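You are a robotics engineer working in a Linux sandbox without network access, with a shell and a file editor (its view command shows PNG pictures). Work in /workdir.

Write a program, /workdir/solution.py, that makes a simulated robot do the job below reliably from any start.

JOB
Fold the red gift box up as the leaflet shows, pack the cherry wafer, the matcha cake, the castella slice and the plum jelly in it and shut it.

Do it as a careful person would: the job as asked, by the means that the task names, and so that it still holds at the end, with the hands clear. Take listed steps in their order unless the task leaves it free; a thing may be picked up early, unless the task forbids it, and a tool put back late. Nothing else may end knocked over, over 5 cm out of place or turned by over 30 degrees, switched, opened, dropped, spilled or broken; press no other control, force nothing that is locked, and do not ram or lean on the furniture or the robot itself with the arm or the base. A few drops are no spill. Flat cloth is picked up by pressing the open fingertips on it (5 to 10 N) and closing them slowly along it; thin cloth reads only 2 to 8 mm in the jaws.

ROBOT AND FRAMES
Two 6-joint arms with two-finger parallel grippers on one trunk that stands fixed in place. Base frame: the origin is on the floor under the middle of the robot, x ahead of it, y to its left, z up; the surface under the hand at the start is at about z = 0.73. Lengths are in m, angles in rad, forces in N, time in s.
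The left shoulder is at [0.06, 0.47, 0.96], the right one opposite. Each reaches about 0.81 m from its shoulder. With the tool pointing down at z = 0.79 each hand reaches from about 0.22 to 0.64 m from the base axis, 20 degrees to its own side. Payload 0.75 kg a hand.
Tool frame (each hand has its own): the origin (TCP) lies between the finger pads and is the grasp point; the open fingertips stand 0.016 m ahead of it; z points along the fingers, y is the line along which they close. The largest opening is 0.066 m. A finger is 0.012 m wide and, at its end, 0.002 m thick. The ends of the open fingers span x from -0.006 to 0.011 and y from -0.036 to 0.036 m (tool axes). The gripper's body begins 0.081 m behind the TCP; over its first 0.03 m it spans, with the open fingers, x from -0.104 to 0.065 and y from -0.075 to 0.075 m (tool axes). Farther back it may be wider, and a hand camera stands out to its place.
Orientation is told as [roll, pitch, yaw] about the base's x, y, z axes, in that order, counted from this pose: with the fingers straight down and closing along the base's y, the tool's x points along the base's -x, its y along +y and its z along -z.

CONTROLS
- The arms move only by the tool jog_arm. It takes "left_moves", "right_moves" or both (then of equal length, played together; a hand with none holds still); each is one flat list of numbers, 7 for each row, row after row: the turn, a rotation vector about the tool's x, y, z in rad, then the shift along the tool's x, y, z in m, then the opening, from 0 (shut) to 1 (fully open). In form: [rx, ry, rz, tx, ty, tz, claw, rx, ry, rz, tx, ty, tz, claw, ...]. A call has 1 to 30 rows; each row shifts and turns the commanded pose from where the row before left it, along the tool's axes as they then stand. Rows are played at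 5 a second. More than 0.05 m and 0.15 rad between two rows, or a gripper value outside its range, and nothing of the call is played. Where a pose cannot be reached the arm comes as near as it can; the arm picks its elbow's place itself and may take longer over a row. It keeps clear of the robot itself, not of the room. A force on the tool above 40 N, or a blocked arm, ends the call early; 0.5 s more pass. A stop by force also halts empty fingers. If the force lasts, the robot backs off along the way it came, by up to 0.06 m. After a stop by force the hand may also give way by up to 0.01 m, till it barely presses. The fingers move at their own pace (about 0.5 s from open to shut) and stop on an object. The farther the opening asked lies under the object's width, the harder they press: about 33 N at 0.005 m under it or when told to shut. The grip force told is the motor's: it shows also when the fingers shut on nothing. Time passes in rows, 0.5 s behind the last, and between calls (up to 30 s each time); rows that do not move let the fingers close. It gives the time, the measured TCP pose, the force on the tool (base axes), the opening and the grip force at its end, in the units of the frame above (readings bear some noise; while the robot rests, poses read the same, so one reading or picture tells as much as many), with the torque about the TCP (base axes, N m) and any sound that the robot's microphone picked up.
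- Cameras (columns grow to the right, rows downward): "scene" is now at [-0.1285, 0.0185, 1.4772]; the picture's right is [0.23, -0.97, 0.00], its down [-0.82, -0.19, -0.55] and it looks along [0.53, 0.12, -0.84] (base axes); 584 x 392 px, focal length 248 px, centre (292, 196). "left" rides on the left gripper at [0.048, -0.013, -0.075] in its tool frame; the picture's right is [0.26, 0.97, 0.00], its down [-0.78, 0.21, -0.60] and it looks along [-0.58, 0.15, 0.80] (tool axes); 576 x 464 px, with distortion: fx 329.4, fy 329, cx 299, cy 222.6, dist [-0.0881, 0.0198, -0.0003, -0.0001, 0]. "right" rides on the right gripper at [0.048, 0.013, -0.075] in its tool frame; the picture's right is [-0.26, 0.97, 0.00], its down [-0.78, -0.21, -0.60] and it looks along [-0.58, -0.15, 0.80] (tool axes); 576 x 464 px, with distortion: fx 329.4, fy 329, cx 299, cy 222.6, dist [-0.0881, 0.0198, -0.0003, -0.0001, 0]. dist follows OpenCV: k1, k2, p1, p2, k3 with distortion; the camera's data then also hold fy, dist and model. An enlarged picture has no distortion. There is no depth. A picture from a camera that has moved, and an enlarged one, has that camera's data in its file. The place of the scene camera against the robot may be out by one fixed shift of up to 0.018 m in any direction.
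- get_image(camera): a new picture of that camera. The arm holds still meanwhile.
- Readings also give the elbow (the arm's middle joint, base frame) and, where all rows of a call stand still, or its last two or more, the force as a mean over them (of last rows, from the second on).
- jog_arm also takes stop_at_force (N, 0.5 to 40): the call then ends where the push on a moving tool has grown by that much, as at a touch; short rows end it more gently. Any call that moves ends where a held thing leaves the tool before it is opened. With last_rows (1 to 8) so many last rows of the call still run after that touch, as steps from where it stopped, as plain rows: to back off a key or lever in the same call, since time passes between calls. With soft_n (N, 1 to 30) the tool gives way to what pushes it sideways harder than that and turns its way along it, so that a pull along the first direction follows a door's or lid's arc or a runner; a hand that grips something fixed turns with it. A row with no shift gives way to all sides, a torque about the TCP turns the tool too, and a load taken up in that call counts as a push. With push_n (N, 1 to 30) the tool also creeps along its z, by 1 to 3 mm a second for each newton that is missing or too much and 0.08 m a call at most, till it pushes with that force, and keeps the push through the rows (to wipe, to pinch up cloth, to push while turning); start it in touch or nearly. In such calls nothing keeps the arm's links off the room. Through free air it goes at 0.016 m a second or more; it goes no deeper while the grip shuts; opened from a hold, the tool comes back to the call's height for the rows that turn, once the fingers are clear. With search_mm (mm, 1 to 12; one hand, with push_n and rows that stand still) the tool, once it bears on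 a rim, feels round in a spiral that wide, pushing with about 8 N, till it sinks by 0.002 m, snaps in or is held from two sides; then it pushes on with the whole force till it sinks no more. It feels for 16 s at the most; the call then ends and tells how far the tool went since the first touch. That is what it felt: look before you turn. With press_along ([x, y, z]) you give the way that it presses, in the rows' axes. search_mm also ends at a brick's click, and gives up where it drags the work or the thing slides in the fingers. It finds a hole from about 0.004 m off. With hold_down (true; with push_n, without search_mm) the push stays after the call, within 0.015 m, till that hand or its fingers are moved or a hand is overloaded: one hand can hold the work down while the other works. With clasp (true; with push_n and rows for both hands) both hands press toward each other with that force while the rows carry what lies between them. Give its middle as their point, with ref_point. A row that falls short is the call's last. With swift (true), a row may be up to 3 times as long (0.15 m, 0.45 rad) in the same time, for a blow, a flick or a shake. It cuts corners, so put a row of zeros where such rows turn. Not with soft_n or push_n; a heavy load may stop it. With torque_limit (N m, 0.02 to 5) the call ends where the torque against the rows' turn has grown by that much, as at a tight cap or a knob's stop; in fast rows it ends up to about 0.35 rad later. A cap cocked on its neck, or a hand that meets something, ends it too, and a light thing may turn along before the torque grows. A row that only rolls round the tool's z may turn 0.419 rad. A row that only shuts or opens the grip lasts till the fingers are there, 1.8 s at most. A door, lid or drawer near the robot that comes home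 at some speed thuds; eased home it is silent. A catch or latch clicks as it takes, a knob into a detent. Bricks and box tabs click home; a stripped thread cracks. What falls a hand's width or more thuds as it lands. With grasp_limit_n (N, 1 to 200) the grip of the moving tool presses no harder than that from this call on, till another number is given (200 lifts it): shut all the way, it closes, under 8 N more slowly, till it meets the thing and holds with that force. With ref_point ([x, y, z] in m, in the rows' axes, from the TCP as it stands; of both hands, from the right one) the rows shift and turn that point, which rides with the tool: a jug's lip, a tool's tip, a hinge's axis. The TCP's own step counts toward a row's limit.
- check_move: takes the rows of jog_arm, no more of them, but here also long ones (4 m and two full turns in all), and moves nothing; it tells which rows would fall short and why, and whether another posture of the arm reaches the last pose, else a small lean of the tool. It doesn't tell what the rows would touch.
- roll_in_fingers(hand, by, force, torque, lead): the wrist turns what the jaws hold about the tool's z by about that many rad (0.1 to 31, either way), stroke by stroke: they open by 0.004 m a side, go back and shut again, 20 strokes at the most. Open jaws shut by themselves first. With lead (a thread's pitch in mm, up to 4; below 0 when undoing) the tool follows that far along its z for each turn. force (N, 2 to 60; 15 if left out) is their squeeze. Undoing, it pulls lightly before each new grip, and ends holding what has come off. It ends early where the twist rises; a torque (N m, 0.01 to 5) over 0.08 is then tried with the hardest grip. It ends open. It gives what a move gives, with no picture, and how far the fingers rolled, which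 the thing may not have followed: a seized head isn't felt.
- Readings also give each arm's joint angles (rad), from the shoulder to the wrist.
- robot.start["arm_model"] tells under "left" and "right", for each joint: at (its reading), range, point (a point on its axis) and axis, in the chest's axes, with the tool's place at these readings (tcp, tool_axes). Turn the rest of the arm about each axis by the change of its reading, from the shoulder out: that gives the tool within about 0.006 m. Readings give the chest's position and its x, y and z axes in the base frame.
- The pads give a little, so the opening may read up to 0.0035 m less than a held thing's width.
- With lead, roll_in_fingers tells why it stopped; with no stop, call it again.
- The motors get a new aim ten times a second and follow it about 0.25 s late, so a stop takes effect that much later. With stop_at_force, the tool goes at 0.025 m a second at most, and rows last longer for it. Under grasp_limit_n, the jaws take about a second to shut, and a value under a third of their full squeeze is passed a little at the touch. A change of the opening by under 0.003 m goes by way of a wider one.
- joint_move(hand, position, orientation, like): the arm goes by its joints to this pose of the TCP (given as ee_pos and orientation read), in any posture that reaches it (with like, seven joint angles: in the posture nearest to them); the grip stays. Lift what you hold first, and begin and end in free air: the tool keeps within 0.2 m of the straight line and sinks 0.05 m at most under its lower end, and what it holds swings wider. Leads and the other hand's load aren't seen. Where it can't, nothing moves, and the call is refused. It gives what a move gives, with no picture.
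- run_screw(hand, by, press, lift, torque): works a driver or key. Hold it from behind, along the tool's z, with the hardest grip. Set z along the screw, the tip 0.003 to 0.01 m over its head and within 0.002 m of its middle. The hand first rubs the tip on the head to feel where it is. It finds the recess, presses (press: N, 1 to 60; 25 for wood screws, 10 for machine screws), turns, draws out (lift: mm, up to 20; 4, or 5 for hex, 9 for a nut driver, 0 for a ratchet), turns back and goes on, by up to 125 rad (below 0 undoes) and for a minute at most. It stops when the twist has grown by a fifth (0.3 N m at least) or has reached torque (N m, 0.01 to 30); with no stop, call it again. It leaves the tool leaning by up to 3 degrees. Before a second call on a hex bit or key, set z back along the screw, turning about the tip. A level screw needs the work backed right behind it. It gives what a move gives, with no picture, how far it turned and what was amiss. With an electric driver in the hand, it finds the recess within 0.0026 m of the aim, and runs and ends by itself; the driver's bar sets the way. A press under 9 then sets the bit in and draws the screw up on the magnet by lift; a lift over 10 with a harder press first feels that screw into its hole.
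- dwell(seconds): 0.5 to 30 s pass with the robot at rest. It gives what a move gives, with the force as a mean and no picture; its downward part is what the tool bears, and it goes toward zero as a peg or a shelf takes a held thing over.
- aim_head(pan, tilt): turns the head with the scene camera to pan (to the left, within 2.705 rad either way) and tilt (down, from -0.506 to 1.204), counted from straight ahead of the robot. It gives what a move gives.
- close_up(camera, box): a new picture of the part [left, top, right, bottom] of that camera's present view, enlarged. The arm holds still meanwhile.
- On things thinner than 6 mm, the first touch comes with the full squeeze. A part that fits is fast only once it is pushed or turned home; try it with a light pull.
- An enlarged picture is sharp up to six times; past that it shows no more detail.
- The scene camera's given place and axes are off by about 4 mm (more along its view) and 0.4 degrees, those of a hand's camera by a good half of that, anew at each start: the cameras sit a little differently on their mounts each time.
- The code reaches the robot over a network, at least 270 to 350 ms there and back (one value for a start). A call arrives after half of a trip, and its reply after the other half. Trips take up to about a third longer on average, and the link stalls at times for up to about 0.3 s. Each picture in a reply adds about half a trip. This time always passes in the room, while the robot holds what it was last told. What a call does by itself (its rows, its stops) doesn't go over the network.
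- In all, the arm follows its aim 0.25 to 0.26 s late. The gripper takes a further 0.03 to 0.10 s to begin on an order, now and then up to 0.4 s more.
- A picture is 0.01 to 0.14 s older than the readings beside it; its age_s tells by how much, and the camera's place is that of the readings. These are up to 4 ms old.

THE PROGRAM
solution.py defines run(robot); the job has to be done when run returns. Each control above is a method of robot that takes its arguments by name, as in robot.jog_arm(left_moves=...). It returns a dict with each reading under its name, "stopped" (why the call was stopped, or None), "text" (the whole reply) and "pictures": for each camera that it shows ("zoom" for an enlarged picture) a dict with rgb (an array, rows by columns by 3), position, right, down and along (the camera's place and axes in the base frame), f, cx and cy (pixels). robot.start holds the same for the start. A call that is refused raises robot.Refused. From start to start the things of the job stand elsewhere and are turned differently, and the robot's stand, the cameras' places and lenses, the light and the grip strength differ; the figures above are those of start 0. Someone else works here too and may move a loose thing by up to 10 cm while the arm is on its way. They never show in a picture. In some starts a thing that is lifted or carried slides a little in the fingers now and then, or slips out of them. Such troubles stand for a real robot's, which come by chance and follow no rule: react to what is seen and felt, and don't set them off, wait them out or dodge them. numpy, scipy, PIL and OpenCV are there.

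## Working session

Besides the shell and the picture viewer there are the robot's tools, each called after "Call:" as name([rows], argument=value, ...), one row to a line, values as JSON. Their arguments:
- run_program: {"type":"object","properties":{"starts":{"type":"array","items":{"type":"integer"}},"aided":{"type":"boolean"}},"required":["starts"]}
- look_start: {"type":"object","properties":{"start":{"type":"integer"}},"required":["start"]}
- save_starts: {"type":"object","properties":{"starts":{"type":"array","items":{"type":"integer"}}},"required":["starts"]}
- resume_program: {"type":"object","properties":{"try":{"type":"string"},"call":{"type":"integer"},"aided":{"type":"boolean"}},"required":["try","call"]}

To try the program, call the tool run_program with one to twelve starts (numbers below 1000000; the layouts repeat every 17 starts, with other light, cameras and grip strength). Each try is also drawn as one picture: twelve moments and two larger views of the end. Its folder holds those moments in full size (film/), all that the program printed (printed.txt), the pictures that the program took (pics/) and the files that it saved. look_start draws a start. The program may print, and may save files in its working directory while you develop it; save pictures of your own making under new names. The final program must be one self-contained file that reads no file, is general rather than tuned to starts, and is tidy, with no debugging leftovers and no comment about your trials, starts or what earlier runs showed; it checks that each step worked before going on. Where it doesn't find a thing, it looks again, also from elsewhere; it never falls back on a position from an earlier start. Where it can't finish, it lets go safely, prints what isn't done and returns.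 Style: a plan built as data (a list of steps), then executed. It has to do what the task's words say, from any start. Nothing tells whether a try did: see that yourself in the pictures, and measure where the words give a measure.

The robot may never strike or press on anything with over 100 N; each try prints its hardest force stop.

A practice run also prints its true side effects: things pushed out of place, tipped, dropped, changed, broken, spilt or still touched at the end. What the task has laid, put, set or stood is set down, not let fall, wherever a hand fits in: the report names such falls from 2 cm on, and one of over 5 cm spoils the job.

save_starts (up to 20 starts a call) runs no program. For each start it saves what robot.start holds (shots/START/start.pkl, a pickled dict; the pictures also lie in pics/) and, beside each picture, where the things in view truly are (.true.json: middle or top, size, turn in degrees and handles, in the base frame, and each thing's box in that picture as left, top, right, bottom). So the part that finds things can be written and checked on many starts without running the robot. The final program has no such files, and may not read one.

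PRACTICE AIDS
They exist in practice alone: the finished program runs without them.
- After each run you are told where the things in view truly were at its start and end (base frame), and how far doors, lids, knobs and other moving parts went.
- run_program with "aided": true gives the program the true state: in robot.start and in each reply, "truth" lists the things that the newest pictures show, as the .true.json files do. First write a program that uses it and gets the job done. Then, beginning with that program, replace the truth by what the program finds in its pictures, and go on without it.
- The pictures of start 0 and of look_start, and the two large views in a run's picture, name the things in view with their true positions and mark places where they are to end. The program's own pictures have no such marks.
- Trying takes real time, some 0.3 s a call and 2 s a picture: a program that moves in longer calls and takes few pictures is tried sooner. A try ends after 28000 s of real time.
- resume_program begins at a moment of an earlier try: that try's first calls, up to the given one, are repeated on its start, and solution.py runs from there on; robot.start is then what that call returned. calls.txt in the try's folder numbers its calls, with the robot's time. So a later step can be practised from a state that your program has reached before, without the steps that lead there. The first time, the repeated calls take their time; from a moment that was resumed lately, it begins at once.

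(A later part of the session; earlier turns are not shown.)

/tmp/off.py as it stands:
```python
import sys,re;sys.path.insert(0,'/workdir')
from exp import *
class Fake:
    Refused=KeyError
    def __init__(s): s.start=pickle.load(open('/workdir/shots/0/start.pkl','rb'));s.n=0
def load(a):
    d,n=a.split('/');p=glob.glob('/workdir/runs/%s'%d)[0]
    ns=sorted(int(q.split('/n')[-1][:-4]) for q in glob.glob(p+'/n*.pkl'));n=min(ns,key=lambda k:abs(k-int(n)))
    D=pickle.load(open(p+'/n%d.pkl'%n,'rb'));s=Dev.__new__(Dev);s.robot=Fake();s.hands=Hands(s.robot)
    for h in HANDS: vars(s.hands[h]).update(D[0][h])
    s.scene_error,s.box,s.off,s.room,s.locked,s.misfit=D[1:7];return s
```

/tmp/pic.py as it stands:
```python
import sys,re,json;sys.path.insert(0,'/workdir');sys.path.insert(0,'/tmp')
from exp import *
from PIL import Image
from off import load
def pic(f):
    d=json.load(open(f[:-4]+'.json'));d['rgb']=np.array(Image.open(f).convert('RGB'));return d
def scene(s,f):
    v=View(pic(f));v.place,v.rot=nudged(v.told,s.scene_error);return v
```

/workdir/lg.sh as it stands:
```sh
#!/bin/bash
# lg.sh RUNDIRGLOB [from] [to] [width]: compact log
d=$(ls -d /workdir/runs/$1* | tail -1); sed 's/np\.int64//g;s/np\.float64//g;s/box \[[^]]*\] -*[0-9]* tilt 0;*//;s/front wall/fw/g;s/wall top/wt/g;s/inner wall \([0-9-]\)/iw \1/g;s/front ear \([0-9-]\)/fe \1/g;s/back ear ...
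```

```bash
cd /workdir; ./lg.sh 083_start77 1 999 300 | sed -n '/pack the cherry/,$p' | grep -v "sink\|sweet \|packed?\|held " | sed -E 's/(wt|iw|fw|[LR]wing|[LR]side|[LR]fe) -?[0-9.]+;? ?//g' | cut -c1-170 | head -70; cat /tmp/ears2.py | head -30
```

```text
== pack the cherry wafer 1199 #431 
 staged 0.0 [('l', 1, 0)]
grip 1223 #445 l lag [-2.2 -1.8 -3. ] w51.5 cherry [0.404, 0.28, 0.743] -22 tilt 0; 
leg 1227 #446 l lag [-3. 0.9 -2. ] w51.5 cherry [0.351, 0.092, 0.808] -7 tilt 0; 
leg 1230 #448 l lag [-2.5 -2.2 -0.5] w51.5 cherry [0.352, 0.096, 0.742] -6 tilt 0; 
LOC [384. -54. 7.] mis 0.001 err [-0.3 0.9 -0.1] +5
== pack the matcha cake 1239 #453 cherry [0.352, 0.096, 0.742] -6 tilt 0; 
 staged 0.0 [('r', 1, 20)]
grip 1267 #467 r lag [ 0.1 0.2 -1.1] w39.4 matcha [0.345, -0.562, 0.744] -15 tilt 0; 
leg 1274 #468 r lag [-1.2 1.3 -1.5] w39.4 matcha [0.345, 0.024, 0.809] -7 tilt 0; 
leg 1277 #470 r lag [-2. -0.5 -0.4] w39.4 matcha [0.344, 0.025, 0.743] -7 tilt 0; 
LOC [384. -54. 7.] mis 0.004 err [-0.4 0.9 -0.1] +5
== pack the castella slice 1284 #475 matcha [0.345, 0.026, 0.742] -7 tilt 0; 
 staged 0.0 [('l', 1, -20)]
grip 1306 #488 l lag [-3.6 -1.5 -3.5] w37.5 castel [0.446, 0.37, 0.743] -27 tilt 0; 
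leg 1311 #489 l lag [-3.9 -0.4 -2.4] w37.5 castel [0.421, 0.078, 0.807] -7 tilt 0; 
leg 1314 #491 l lag [-2.7 -0.8 -0.2] w37.5 castel [0.422, 0.078, 0.743] -7 tilt 0; 
LOC [384. -54. 7.] mis 0.004 err [-0.4 0.9 -0.1] +5
== pack the plum jelly 1322 #496 castel [0.422, 0.077, 0.742] -7 tilt 0; 
 staged 0.0 [('r', 1, 20)]
grip 1346 #508 r lag [ 1.3 0.4 -0.5] w45.2 plum j [0.366, -0.464, 0.744] -6 tilt 0; 
leg 1353 #509 r lag [-0.6 1.2 -1.5] w45.2 plum j [0.415, 0.01, 0.808] -6 tilt 0; 
leg 1356 #511 r lag [-1.9 0.1 -0.5] w45.2 plum j [0.414, 0.011, 0.743] -6 tilt 0; Lbe 79.9; 
LOC [385. -53. 7.] mis 0.004 err [-0.1 0.9 -0.3] +5 fbe 77+0
== leave all sweets in their places 1365 #516 plum j [0.414, 0.011, 0.742] -6 tilt 0; 
LOC [384. -53. 7.] mis 0.004 err [-0.6 0.9 -0.3] +5
== raise the back wall 1365 #522 plum j [0.414, 0.011, 0.742] -6 tilt 0; 
 place 22.3 -> 0.3 [ 0.4 -0.02 -35.003]
 slide ('near side', -40, 1, 0, 'left') 0.0
LOC [400. -20. -35.] mis 0.003 err [-0.3 0.6 -0.4] +5
 staged 0.0 [('l', 'far side', -30, 1, 15), ('r', -30, 1, 30)]
flap 1416 #537 l lag [-1.9 -0.9 -2.3] w1.8 r lag [ 1.1 -0. -1.6] w1.6 plum j [0.452, 0.008, 0.742] 36 tilt 0; 
LOC [399. -18. -34.] mis 0.003 err [ 1.2 0. -0.1] *bw 16+0 *lid 28-2 fbe 88-0
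Could not yet raise the back wall: the pictures don't show it done.
== raise the back wall 1448 #548 plum j [0.45, 0.006, 0.742] 36 tilt 0; lid flap 43.2; lid 27.7 
 place 0.8 -> 0.2 [ 0.46 0.04 -30.002]
 slide ('near side', -40, 1, -30, 'right') 0.0
LOC [459. 43. -30.] mis 0.003 err [-0.3 0.2 -0.3] 
 staged 0.1 [('l', 'far side', -30, -1, -30), ('r', 0, 1, 30)]
flap 1494 #563 l lag [-3.7 -0. -1.9] w1.7 r lag [-0.2 -0.6 -0.4] w1.7 plum j [0.509, -0.061, 0.742] 31 tilt 0; lid 28.9; back wall 14.4 
LOC [457. 45. -29.] mis 0.004 err [-0.1 0.2 0.4] *bw 29+5 *lid 24-5
== shut the lid 1524 #573 plum j [0.508, -0.061, 0.742] 31 tilt 0; lid flap 42.4; lid 23.5; back wall 29.4; 
 place 1.8 -> 0.6 [ 0.42 0.04 -10.001]
 slide ('near side', -40, 1, -15, 'right') 0.0
LOC [419. 43. -10.] mis 0.004 err [ 0.3 1.3 -0.1] lid 24-3
 staged 0.5 [('r', 1, 0), ('l', 1, -20)]
astride 1568 #587 r lag [ 0.2 -2.2 10.5] w62.3 plum j [0.463, -0.073, 0.742] 12 tilt 0; lid 51.8; back wall 90.5; Lbe 90.1; 
flap 1574 #588 r lag [ 0.5 -3. 10.3] w63.0 l lag [-2.2 0.1 -1.7] w0.0 plum j [0.463, -0.072, 0.742] 12 tilt 0; lid flap 51.9; lid 68; back wall 90.5; Lbe 90.1; 
tuck 1575 #589 r lag [ 0.6 -2.3 10.2] w62.7 l lag [-2.2 -1.1 -4. ] w0.0 plum j [0.463, -0.072, 0.742] 12 tilt 0; lid flap 65.7; lid 70.7; back wall 89.7; Lbe 90.1; 
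tuck 1576 #590 r lag [ 0.6 -2.1 10.1] w62.5 l lag [-2. -0.8 -2.6] w0.0 plum j [0.464, -0.072, 0.742] 12 tilt 0; lid flap 78.2; lid 71; back wall 89.4; Lbe 90.1; 
tuck 1577 #591 r lag [ 0.7 -1.9 10. ] w63.1 l lag [-1.8 1.1 0.2] w0.0 plum j [0.464, -0.072, 0.742] 12 tilt 0; lid flap 95.8; lid 70.5; back wall 88.9; Lbe 90.1; 
tuck 1578 #592 r lag [ 0.6 -1.6 9.8] w63.1 l lag [-1.8 2.3 3.1] w0.0 plum j [0.464, -0.072, 0.742] 12 tilt 0; lid flap 110.1; lid 69.9; back wall 88.6; Lbe 90.1; 
tuck 1580 #593 r lag [2.5 1.2 9.9] w62.6 l lag [-1.5 5.8 3.9] w0.0 plum j [0.464, -0.072, 0.742] 12 tilt 0; lid flap 111.3; lid 77.3; back wall 85.8; Rbe 89.3; 
tuck 1581 #594 r lag [ 2.9 -1.2 10.3] w62.6 l lag [-1.4 6.3 3.8] w0.0 plum j [0.465, -0.072, 0.742] 12 tilt 0; lid flap 95.4; lid 68.1; back wall 89; Rbe 89.5; 
off 1584 #596 r lag [ 3.5 -3.2 6.6] w63.5 l lag [-2.6 -1.1 -3.3] w0.0 plum j [0.465, -0.067, 0.742] 13 tilt 0; lid flap 46; lid 78.2; back wall 85.7; Rbe 89.3; 
down 1592 #601 r lag [ 3.7 2.8 -0.4] w63.6 plum j [0.466, -0.075, 0.742] 12 tilt 0; back wall 87.3; lid 92.7; Rbe 89.4; 
LOC [420. 45. -10.] mis 0.014 err [-0.9 1.5 -0.2] *bw 51+2 *lid 56-4 flap -6+109
Could not yet shut the lid: the pictures don't show it done.
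== shut the lid 1600 #606 plum j [0.464, -0.076, 0.742] 11 tilt 0; lid flap -5.9; lid 56.2; Rbe 88.2; back wall 51.4; 
 staged 0.4 [('r', 1, 0), ('l', -1, 20)]
 crossing left [ 0.8 -0.21 2.51 -1. 0.32 0.19] [ 0.63 0.19 2.25 -1.58 -0.36 0.07]
 crossed [ 0.64 0.19 2.26 -1.59 -0.35 0.07]
astride 1624 #613 r lag [ 6.3 -1.8 13.4] w62.1 plum j [0.472, -0.07, 0.742] 11 tilt 0; lid 61.6; back wall 81.9; Rbe 89; 
flap 1629 #614 r lag [ 6. -1.8 13.2] w62.6 l lag [-0.9 1.2 -0.8] w0.0 plum j [0.472, -0.07, 0.742] 11 tilt 0; lid 61; back wall 81.2; lid flap -6.1; Rbe 88.9; 
tuck 1630 #615 r lag [ 4.8 -1.5 12.4] w62.6 l lag [ 0.2 2.1 -0.2] w0.0 plum j [0.472, -0.07, 0.742] 11 tilt 0; lid 62.9; back wall 82.4; lid flap -6.1; Rbe 89.5 
tuck 1631 #616 r lag [ 4.6 -1.6 12.2] w62.7 l lag [-0.9 2.5 -0.7] w0.0 plum j [0.472, -0.07, 0.742] 11 tilt 0; lid 63; back wall 82.4; lid flap -6.1; Rbe 89 
tuck 1632 #617 r lag [ 4.4 -1.6 12.2] w62.5 l lag [-0.8 4.5 0.8] w0.0 plum j [0.472, -0.07, 0.742] 11 tilt 0; lid 63; back wall 82.4; lid flap -6.1; Rbe 89 
tuck 1633 #618 r lag [ 4.4 -1.7 12.2] w62.5 l lag [-4.8 6.5 -0.1] w0.0 plum j [0.472, -0.07, 0.742] 11 tilt 0; lid 63; back wall 82.4; lid flap -6.1; Rbe 89 
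tuck 1634 #619 r lag [ 4.4 -1. 9.7] w62.3 l lag [-5.1 9.7 5. ] w0.0 plum j [0.472, -0.07, 0.742] 11 tilt 0; lid 67.8; back wall 83.8; lid flap -6; Rbe 89.1 
tuck 1636 #620 r lag [ 4.5 -2.3 9.8] w62.4 l lag [-6.2 10.5 7.3] w0.0 plum j [0.472, -0.07, 0.742] 11 tilt 0; lid 72.6; back wall 84.8; lid flap -6; Rbe 89.2 
import glob,re,sys,pickle
sys.path.insert(0,'/workdir')
from exp import *
for d in sorted(glob.glob('/workdir/runs/08[0-3]*')):
    try: L=open(d+'/log.txt').read().splitlines()
    except: continue
    steps=[(int(re.search(r'#(\d+)',l).group(1)),re.sub(r' \d+ #.*','',l[3:])) for l in L if l.startswith('== ')]
    vs=sorted(int(f.split('/v')[-1][:-4]) for f in glob.glob(d+'/v*.pkl'))
    last=None;o=[]
    for v in vs:
        x=pickle.load(open(d+'/v%d.pkl'%v,'rb'));b=x[3]
        st=[s for n,s in steps if n<v]
        if not st or 'raise the back' in st[-1] or 'shut' in st[-1]: continue
        e=(round(b.angles['near back ear']),round(b.angles['far back ear']))
        if e[1]>60 and (last is None or max(abs(e[0]-last[0]),abs(e[1]-last[1]))>=2):
            o.append('%s#%d %s'%(st[-1].replace('the ','')[:18],v,e));last=e
    print(d.split('/')[-1],' | '.join(o))
```

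```bash
cd /workdir; ./lg.sh 083_start72 1 70 150; for s in 63 64 65 66 67 68 73 75 76 77 79; do echo "== $s"; ./lg.sh 083_start$s 1 40 130 | sed '/stand the near/,$d' | grep -E "staged|heaved|^LOC.*ns" ; done
```

```text
calib [0.4974 0.0159 6.1146] scene [-5.9 -2.9 -5.1 -4.9 -4.6 2.5] chi 38.20614223386467 190 shots [7, 7]
LOC [498. 16. -10.] mis 0.002 err [0. 0. 0.] 
== loosen the near side 68 #40 
 place 48.9 -> 0.7 [ 0.38 -0. -30.002]
 drag 0.0 [(0, -150, 22, 0), (0, 150, 22, -60)]
LOC [390. -3. -29.] mis 0.002 err [-0.7 -0.3 0.1] 
 place 0.8 -> 0.3 [ 0.38 -0.02 -35.003]
 staged 0.8 [('r', -50, 1), ('l', -116, -35, 22, -90), ('l', 40, 1, -40)]
heaved 142 #59 r lag [-18.8 -0.6 -13.1] w65.8 box [0.345, 0.005, 0.805] -34 tilt 52; Rside 38.5; Lside 5.1; back wall -2.1 
down 147 #60 r lag [-17. 5.7 0.1] w65.8 box [0.369, 0.004, 0.757] -26 tilt 17; Rside 19.1; back wall -3.3 
LOC [383. 10. -22.] mis 0.002 err [-0.9 -0.8 -0.1] *ns -0-2 fs 19-2
Could not yet loosen the near side: the pictures don't show it done.
== loosen the near side 162 #67 
 place 4.0 -> 0.8 [ 0.38 -0.02 -35.003]
 drag 0.0 [(0, -100, 36, 0), (-50, 150, 8, -60)]
LOC [380. -17. -35.] mis 0.002 err [-0.9 -0.6 0.1] 
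 staged 0.7 [('r', -50, 1), ('l', -116, -35, 22, -90), ('l', 40, -1, 40)]
heaved 228 #86 r lag [-35.7 -0.6 -7.5] w65.9 box [0.324, -0.001, 0.776] -46 tilt 50; Rside 40.4; back wall -1.7 
down 234 #87 r lag [-37.7 10. -0.9] w65.9 box [0.342, -0.002, 0.753] -36 tilt 22; Rside 37.2; back wall -3 
LOC [357. -5. -35.] mis 0.002 err [-1.1 0.2 0.1] *ns 0-0 fs 33-5
Could not yet loosen the near side: the pictures don't show it done.
== loosen the near side 248 #94 
 place 2.3 -> 1.1 [ 0.38 -0.02 -30.002]
 drag 0.0 [(0, -100, 8, 30), (0, 150, 8, -60)]
LOC [379. -19. -32.] mis 0.003 err [-1.2 -0.3 -0. ] fs 33-5
 staged 0.6 [('r', -25, 1), ('l', -116, -10, 22, -90), ('l', 0, 1, -40)]
heaved 311 #113 r lag [-25.2 0.5 -10.9] w65.8 box [0.34, -0.023, 0.801] -47 tilt 52; Lside 5.1; Rside 58.3 
down 316 #114 r lag [-6.3 2.7 0.2] w65.8 box [0.368, -0.023, 0.755] -34 tilt 17; Rside 39.1; back wall -3.4 
LOC [376. -19. -33.] mis 0.003 err [-0.8 -0.2 0.2] *ns -0-2 fs 39-11
Could not yet loosen the near side: the pictures don't show it done.
== loosen the near side 331 #121 
 place 1.4 -> 1.4 [ 0.4 -0.02 -35.003]
 staged 1.4 [('r', -25, 1), ('l', -116, -10, 22, -90), ('l', 40, 1, -40)]
heaved 363 #128 r lag [-25.6 0.1 -12.8] w66.0 box [0.339, -0.022, 0.798] -47 tilt 52; Lside 3.5; Rside 62 
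down 368 #129 r lag [-9.3 3.2 -1.1] w66.0 box [0.366, -0.022, 0.755] -35 tilt 17; Rside 39.1; back wall -3.4 
LOC [376. -16. -33.] mis 0.002 err [-1.5 -0.3 0.2] *ns -0+1 fs 39-8
Could not yet loosen the near side: the pictures don't show it done.
== loosen the near side 383 #136 
 place 1.7 -> 1.6 [ 0.4 -0.02 -35.003]
 staged 1.7 [('r', -50, 1), ('l', -116, -35, 22, -90), ('l', 0, 1, -40)]
heaved 415 #143 r lag [-41. 1.7 -8.1] w65.5 box [0.325, -0.014, 0.779] -49 tilt 51; Rside 45.5 
down 420 #144 r lag [-28.3 8.4 0.5] w65.8 box [0.339, -0.019, 0.752] -41 tilt 21; Rside 34.7; back wall -3.2 
LOC [348. -20. -40.] mis 0.002 err [-1.8 0.2 0. ] *ns 0+2
Could not yet loosen the near side: the pictures don't show it done.
== loosen the near side 434 #151 
 place 4.3 -> 2.6 [ 0.4 -0.02 -30.002]
 drag 0.0 [(50, -100, 36, 0), (-50, 150, 8, 0)]
LOC [403. -13. -33.] mis 0.003 err [-1.2 -0.1 0.1] 
 place 1.9 -> 2.1 [ 0.38 -0.02 -25.002]
 staged 1.9 [('r', -50, 1), ('l', -116, -35, 22, -120), ('l', 0, -1, 40)]
heaved 503 #170 r lag [-24.1 -0.1 -8.5] w63.6 box [0.374, -0.004, 0.805] -38 tilt 50; Lside 44.1; Rside 51.8; back wall 6.7 
down 508 #171 r lag [-0.9 -0.1 -2.2] w64.0 box [0.403, -0.019, 0.739] -34 tilt 4; Lside 4.1; Rside 45.1 
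LOC [400. -13. -35.] mis 0.002 err [-1.3 -0.8 -0. ] *ns 12-3 fs 45+0
Could not yet loosen the near side: the pictures don't show it done.
== loosen the near side 524 #178 
 place 2.5 -> 2.1 [ 0.38 -0.04 -35.003]
 staged 2.5 [('r', -50, 1), ('l', -116, -35, 22, -90), ('l', -40, 1, -40)]
heaved 558 #185 r lag [-30.8 -0.7 -9.4] w63.9 box [0.369, 0.0, 0.807] -40 tilt 52; Lside 46.9; Rside 50.3; back wall 8.5 
down 563 #186 r lag [ 0.1 1.5 -1. ] w63.7 box [0.4, -0.017, 0.742] -36 tilt 6; Lside 4.6 
LOC [398. -12. -36.] mis 0.002 err [-1.4 -0.3 -0.1] *ns 13-3
Could not yet loosen the near side: the pictures don't show it done.
== loosen the near side 578 #193 
 place 3.0 -> 2.0 [ 0.38 -0.04 -35.003]
 drag 0.0 [(50, -150, 22, 0), (-50, 220, 36, -60)]
LOC [383. -35. -35.] mis 0.002 err [-1.5 -0.3 0.1] 
 place 1.7 -> 1.4 [ 0.38 -0.04 -35.003]
 staged 1.7 [('r', 0, 1), ('l', -116, 15, 22, -90), ('l', 40, -1, 40)]
heaved 648 #212 r lag [-29.4 -0.6 -13.2] w64.3 box [0.354, -0.021, 0.803] -39 tilt 51; Lside 47.9; Rside 55.3; back wall 13.2 
down 653 #213 r lag [ 0.3 1. -1.1] w63.6 box [0.382, -0.039, 0.743] -37 tilt 7; Lside 6.4; Rside 45.1; Lwing 2.1 
LOC [380. -34. -36.] mis 0.002 err [-1.6 -0.2 -0.1] *ns 15-2
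== 63
 staged 1.0 [('r', -50, 1), ('l', -116, -35, 22, -90), ('l', 40, 1, -40)]
heaved 200 #83 r lag [-35.5 3.3 -9.5] w64.0 box [0.393, -0.019, 0.734] -23 tilt 2 
LOC [386. -18. -25.] mis 0.002 err [-0.5 0.2 0. ] *ns 6-1
 staged 1.8 [('r', -50, 1), ('l', -116, -35, 22, -90), ('l', 40, 1, -40)]
heaved 251 #98 r lag [-14.3 -0.5 0.7] w64.9 box [0.355, -0.004, 0.809] -27 tilt 55; Lside 53.7; Rside 10; back wall 17.4 
LOC [382. -24. -27.] mis 0.002 err [-1.5 -0.8 0.1] *ns 22-5
== 64
 staged 0.1 [('l', -50, 1), ('r', -116, -35, 22, -90), ('r', 40, -1, 40)]
heaved 168 #71 l lag [-2.1 -2.5 3.2] w66.3 box [0.376, 0.046, 0.803] -151 tilt 51; Rside 48.9; Lside 12.3; Rfe 1.6; back wall 17.8
LOC [401. -61. -29.] mis 0.002 err [-0.1 -0.7 0.2] *ns 19-7
 staged 0.4 [('l', -25, 1), ('r', -116, -10, 22, -90), ('r', 40, 1, -40)]
heaved 219 #86 l lag [-14.2 -0.7 -3.1] w66.3 box [0.367, 0.043, 0.808] -150 tilt 55; Rside 53.7; Lside 12; back wall 22.6 
LOC [398. -61. -30.] mis 0.002 err [-0.2 -0.3 0.3] *ns 22-8
== 65
 staged 0.1 [('r', -50, 1), ('l', -116, -35, 22, -90), ('l', 0, -1, 40)]
heaved 139 #59 r lag [-33.5 1. -4.7] w65.7 box [0.403, -0.04, 0.734] -35 tilt 2; Lside 1.6 
LOC [404. -36. -36.] mis 0.002 err [-1.2 -0.1 -0.1] *ns 9-2
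 staged 0.5 [('r', -25, 1), ('l', -116, -10, 22, -90), ('l', 40, -1, 40)]
heaved 191 #74 r lag [-36.6 1.2 -6.2] w65.7 
LOC [406. -35. -36.] mis 0.001 err [-1.1 -0.5 -0. ] *ns 8-1
 staged 0.7 [('r', -50, 1), ('l', -116, -35, 22, -90), ('l', 40, 1, -40)]
heaved 244 #89 r lag [-9. -2.8 0.7] w66.1 box [0.373, -0.015, 0.806] -36 tilt 54; Lside 52.3; Rside 12.3; back wall 20.6 
LOC [403. -36. -37.] mis 0.004 err [-0.3 0.8 -0.2] bw 5-1 *ns 22-6 fs 7-1
== 66
 staged 0.1 [('r', -50, 1), ('l', -116, -35, 22, -90), ('l', 40, -1, 40)]
heaved 176 #71 r lag [-32.3 1.4 -10.8] w65.9 box [0.406, -0.067, 0.734] -29 tilt 2; Lside 1.6 
LOC [402. -58. -30.] mis 0.002 err [-1.2 0.3 -0.1] *ns 9+0
 staged 0.4 [('r', -25, 1), ('l', -116, -10, 22, -90), ('l', 40, 1, -40)]
heaved 227 #86 r lag [-12.6 -0.8 -2.1] w66.0 box [0.371, -0.043, 0.807] -31 tilt 55; Lside 53.1; Rside 12.1; back wall 21.4 
LOC [400. -59. -31.] mis 0.002 err [-1.2 0.2 -0.1] *ns 22-1 fs 6-1
== 67
 staged 0.3 [('r', -50, 1), ('l', -116, -35, 22, -90), ('l', 40, -1, 40)]
heaved 136 #59 r lag [-1.8 -2.7 2.1] w65.9 box [0.381, -0.052, 0.803] -27 tilt 51; Lside 49.7; Rside 12.2; Lfe 1.6; back wall 18.5
LOC [406. -69. -29.] mis 0.002 err [-0.5 -0.5 0. ] *ns 13-2
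 staged 0.6 [('r', -25, 1), ('l', -116, -10, 22, -90), ('l', 40, 1, -40)]
heaved 185 #74 r lag [-11.2 0.4 -2.4] w65.9 box [0.376, -0.049, 0.807] -28 tilt 55; Lside 53.1; Rside 12.4; back wall 22.3 
LOC [403. -70. -29.] mis 0.002 err [ 0.4 -1. 0.3] *ns 22-2 fs 7-2
== 68
 staged 0.2 [('r', -50, 1), ('l', -116, -35, 22, -90), ('l', 40, 1, -40)]
heaved 168 #71 r lag [-4. -1.2 2.8] w65.9 box [0.354, -0.043, 0.804] -30 tilt 51; Lside 49.1; Rside 11.5; back wall 15.4 
LOC [385. -59. -29.] mis 0.003 err [ 0. -0.5 -0. ] *ns 12-5
 staged 0.5 [('r', -25, 1), ('l', -116, -10, 22, -90), ('l', 0, 1, -40)]
heaved 219 #86 r lag [-13.6 0.2 -1.9] w65.9 box [0.351, -0.042, 0.807] -30 tilt 55; Lside 53.2; Rside 11.7; back wall 20.6 
LOC [380. -61. -31.] mis 0.003 err [-0.7 -0.1 0.2] bw 5+1 *ns 22-1 nw 1-6
== 73
 staged 0.5 [('r', -50, 1), ('l', -116, -35, 22, -90), ('l', 40, -1, 40)]
heaved 142 #59 r lag [-35.2 7. -8.3] w64.0 box [0.421, -0.061, 0.735] -24 tilt 2; Lside 1.8 
LOC [412. -60. -26.] mis 0.002 err [-0.9 -0.7 0.1] *ns 9-2
 staged 0.2 [('r', -25, 1), ('l', -116, -10, 22, -90), ('l', 0, -1, 40)]
heaved 231 #86 r lag [-11. -0.2 -1.5] w66.1 box [0.379, -0.04, 0.807] -34 tilt 54; Lside 52.7; Rside 12.2; back wall 21.1 
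LOC [398. -65. -35.] mis 0.002 err [-1. -1.3 0.3] bw 6-1 *ns 22-6 nbe 1+6
== 75
 staged 0.7 [('l', -25, 1), ('r', -116, -10, 22, -90), ('r', 40, 1, -40)]
heaved 140 #59 l lag [-3.1 -0.8 3.1] w66.1 box [0.391, 0.088, 0.803] -152 tilt 51; Rside 49.8; Lside 12.9; back wall 18.5 
LOC [ 417. -103. -29.] mis 0.001 err [-1.7 -0.6 0.2] *ns 15-3
 staged 0.6 [('l', -50, 1), ('r', -116, -35, 22, -90), ('r', 40, -1, 40)]
heaved 190 #74 l lag [-10.8 -4. -4.6] w66.1 box [0.384, 0.084, 0.809] -150 tilt 55; Rside 53.5; Lside 10.3; back wall 20.1 
LOC [ 416. -101. -30.] mis 0.002 err [-1.2 -0. 0.1] *ns 22-4
== 76
 staged 0.1 [('l', -25, 1), ('r', -116, -10, 22, -90), ('r', 40, -1, 40)]
heaved 170 #71 l lag [-4.3 -0.1 3.2] w65.7 box [0.379, 0.086, 0.803] -146 tilt 50; Rside 49.3; Lside 12.6; back wall 17.9 
LOC [ 400. -104. -35.] mis 0.002 err [-1.4 -0.1 0.2] *ns 19-5
== 77
 staged 0.4 [('l', -50, 1), ('r', -116, -35, 22, -90), ('r', 40, 1, -40)]
heaved 141 #59 l lag [-37.4 3.3 -6.6] w65.4 box [0.383, 0.0, 0.735] -150 tilt 2; Rside 2.2 
LOC [378. 3. -32.] mis 0.002 err [-1. 0.2 -0.3] *ns 8-1
 staged 1.0 [('l', -50, 1), ('r', -116, -35, 22, -90), ('r', 0, 1, -40)]
heaved 194 #74 l lag [-19.1 -0.9 -1. ] w65.8 box [0.344, -0.021, 0.811] -146 tilt 56; Rside 54.4; Lside 10; fw 1.9; back wall 16.7
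LOC [371. 1. -34.] mis 0.001 err [-0.6 0.5 -0.1] *ns 22-2
== 79
 staged 0.3 [('l', -50, 1), ('r', -116, -35, 22, -90), ('r', 40, -1, 40)]
heaved 140 #59 l lag [-33.3 2.5 -10.3] w66.0 box [0.412, 0.079, 0.736] -153 tilt 3; Rside 2.5 
LOC [409. -78. -28.] mis 0.001 err [-0.8 -0.4 0.1] *ns 10-4
 staged 0.1 [('l', -25, 1), ('r', -116, -10, 22, -90), ('r', 0, -1, 40)]
heaved 226 #86 l lag [-10.3 -0.5 0.1] w65.6 box [0.377, 0.056, 0.807] -146 tilt 54; Rside 52.4; Lside 12.1; back wall 21 
LOC [399. -80. -35.] mis 0.002 err [-1.1 -0.8 0.2] *ns 22-4
```

```bash
cd /workdir; grep -n "class Room" -A48 src/f_sight.py; python3 - <<E
from pic import *
import glob
for d in sorted(glob.glob('/workdir/runs/08[1-3]*')):
    fs=sorted(glob.glob(d+'/n*.pkl'),key=lambda f:int(f.split('/n')[-1][:-4]))
    if len(fs)<3: continue
    x=pickle.load(open(fs[2],'rb'));st=int(d.split('start')[1])
    print(st,st%17,round(x[4].front,3),end=' | ')
E
```

```text
Traceback (most recent call last):
  File "<stdin>", line 1, in <module>
ModuleNotFoundError: No module named 'pic'
```

```bash
cd /workdir; grep -n "class Room" src/*.py; grep -h "class Room" -A50 src/*.py | head -60; PYTHONPATH=/tmp python3 - <<E
from pic import *
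import glob
for d in sorted(glob.glob('/workdir/runs/08[1-3]*')):
    fs=sorted(glob.glob(d+'/n*.pkl'),key=lambda f:int(f.split('/n')[-1][:-4]))
    if len(fs)<3: continue
    x=pickle.load(open(fs[2],'rb'));st=int(d.split('start')[1])
    print(st,st%17,round(x[4].front,3),end=' | ')
E
```

```text
src/c_vision.py:160:class Room:
class Room:
    """What is free on the table, from a scene picture and the outlines of the card that lies there."""

    CELL = 5 * MM
    CORNER = vec(0.1, -0.75)
    LOW = 0.03                      # height of the trays with the sweets on them

    def __init__(self, view, outlines):
        xs, ys = (low + self.CELL * np.arange(n) for low, n in zip(self.CORNER, (160, 300)))
        x, y = np.meshgrid(xs, ys, indexing="ij")
        pixels = view.project(np.stack([x, y, np.full(x.shape, TABLE)], -1))
        rgb = np.stack([view.sample(view.smooth[..., k], pixels, 0.0) for k in range(3)], -1)
        card = np.zeros(x.shape, np.uint8)
        for outline in outlines:
            for covered in (outline, view.on_level(view.project(outline), TABLE)):
                cv2.fillPoly(card, [np.round((covered[:, :2] - self.CORNER) / self.CELL).astype(np.int32)[:, ::-1]], 1)
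        card |= cv2.dilate(card, np.ones((7, 7))) & (view.sample(view.card().astype(np.float32), pixels, 0.0) > 0.5)
        card = cv2.dilate(card, np.ones((5, 5))) > 0
        middle = (np.abs(x - 0.47) < 0.13) & (np.abs(y) < 0.3) & ~card
        light = rgb.sum(-1)
        hue = (rgb[..., 1] - rgb[..., ::2].mean(-1)) / (light + 1)
        bare = np.abs(hue / np.median(hue[middle]) - 1) < 0.5
        bare &= (light > 0.5 * np.median(light[middle])) & (light < 1.35 * np.median(light[middle]))
        rows = (bare | card)[:, np.abs(ys) < 0.25].mean(1) > 0.6
        self.front = xs[np.argmax(rows & np.roll(rows, -8))]
        tint = rgb[..., 1] / (rgb[..., 0] + 1)
        top = (bare & (tint > 0.9 * np.median(tint[middle])) & (x > self.front)).astype(np.uint8)
        top = cv2.morphologyEx(top, cv2.MORPH_OPEN, np.ones((7, 7)))
        self.outline = cv2.convexHull(np.float32(np.argwhere(top | card) * self.CELL + self.CORNER))
        things = cv2.morphologyEx((~bare & ~card & (x > self.front + 0.01)).astype(np.uint8), cv2.MORPH_OPEN,
                                  np.ones((3, 3)))
        self.to_any, self.to_tall = (self.CELL * cv2.distanceTransform(1 - mask, cv2.DIST_L2, 5)
                                     for mask in (things, things * (x > 0.62)))

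    def gap(self, points, radius=0.0):
        """How far balls at these points stay from the things on the table."""
        cells = np.clip((points[..., :2] - self.CORNER) / self.CELL + 0.5, 0, np.subtract(self.to_any.shape, 1))
        at = tuple(np.moveaxis(cells.astype(int), -1, 0))
        over = np.maximum(points[..., 2] - TABLE - self.LOW, 0)
        return np.minimum(np.hypot(self.to_any[at], over), self.to_tall[at]) - radius


# -------------------------------------------------------------- the sweets

# Width and length (mm); hues (degrees) and saturations of the wrapper; the side of the box that it goes to, and its u.
Sweet = namedtuple("Sweet", "width length hues saturations hand u")
# How well the pictures show a sweet (1 at best), its middle, and the axes of its width, length and thickness.
Find = namedtuple("Find", "score middle rot")
SWEETS = {
    "cherry wafer": Sweet(52, 52, (-60, 12), (0.0, 0.48), "left", -35),
    "matcha cake": Sweet(40, 60, (72, 122), (0.27, 1.0), "right", -35),Traceback (most recent call last):
  File "<stdin>", line 1, in <module>
  File "/tmp/pic.py", line 2, in <module>
    from exp import *
  File "/workdir/exp.py", line 2, in <module>
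    from e_robot import *
  File "/workdir/src/e_robot.py", line 1, in <module>
    from d_calibrate import *  # DEV
    ^^^^^^^^^^^^^^^^^^^^^^^^^
  File "/workdir/src/d_calibrate.py", line 1, in <module>
    from c_vision import *  # DEV
    ^^^^^^^^^^^^^^^^^^^^^^
  File "/workdir/src/c_vision.py", line 1, in <module>
    from b_arm import *  # DEV
    ^^^^^^^^^^^^^^^^^^^
  File "/workdir/src/b_arm.py", line 1, in <module>
    from a_geometry import *  # DEV
    ^^^^^^^^^^^^^^^^^^^^^^^^
  File "/workdir/src/a_geometry.py", line 5, in <module>
    import cv2
ModuleNotFoundError: No module named 'cv2'
```

```bash
cd /workdir; echo $PYTHONPATH; cat > /tmp/fr.py <<E
from pic import *
import glob
for d in sorted(glob.glob('/workdir/runs/08[1-3]*')):
    fs=sorted(glob.glob(d+'/n*.pkl'),key=lambda f:int(f.split('/n')[-1][:-4]))
    if len(fs)<3: continue
    x=pickle.load(open(fs[2],'rb'));st=int(d.split('start')[1])
    print(st,st%17,round(x[4].front,3),end=' | ')
E
python3 /tmp/fr.py; cat /tmp/off.py | head -30
```

```text
47 13 0.235 | 48 14 0.245 | 50 16 0.24 | 51 0 0.24 | 52 1 0.235 | 53 2 0.245 | 54 3 0.24 | 55 4 0.27 | 56 5 0.235 | 58 7 0.235 | 59 8 0.235 | 62 11 0.235 | 54 3 0.245 | 63 12 0.235 | 64 13 0.24 | 65 14 0.245 | 66 15 0.235 | 67 16 0.235 | 68 0 0.24 | 72 4 0.285 | 73 5 0.235 | 75 7 0.24 | 76 8 0.235 | 77 9 0.235 | 79 11 0.235 | import sys,re;sys.path.insert(0,'/workdir')
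from exp import *
class Fake:
    Refused=KeyError
    def __init__(s): s.start=pickle.load(open('/workdir/shots/0/start.pkl','rb'));s.n=0
def load(a):
    d,n=a.split('/');p=glob.glob('/workdir/runs/%s'%d)[0]
    ns=sorted(int(q.split('/n')[-1][:-4]) for q in glob.glob(p+'/n*.pkl'));n=min(ns,key=lambda k:abs(k-int(n)))
    D=pickle.load(open(p+'/n%d.pkl'%n,'rb'));s=Dev.__new__(Dev);s.robot=Fake();s.hands=Hands(s.robot)
    for h in HANDS: vars(s.hands[h]).update(D[0][h])
    s.scene_error,s.box,s.off,s.room,s.locked,s.misfit=D[1:7];return s
```

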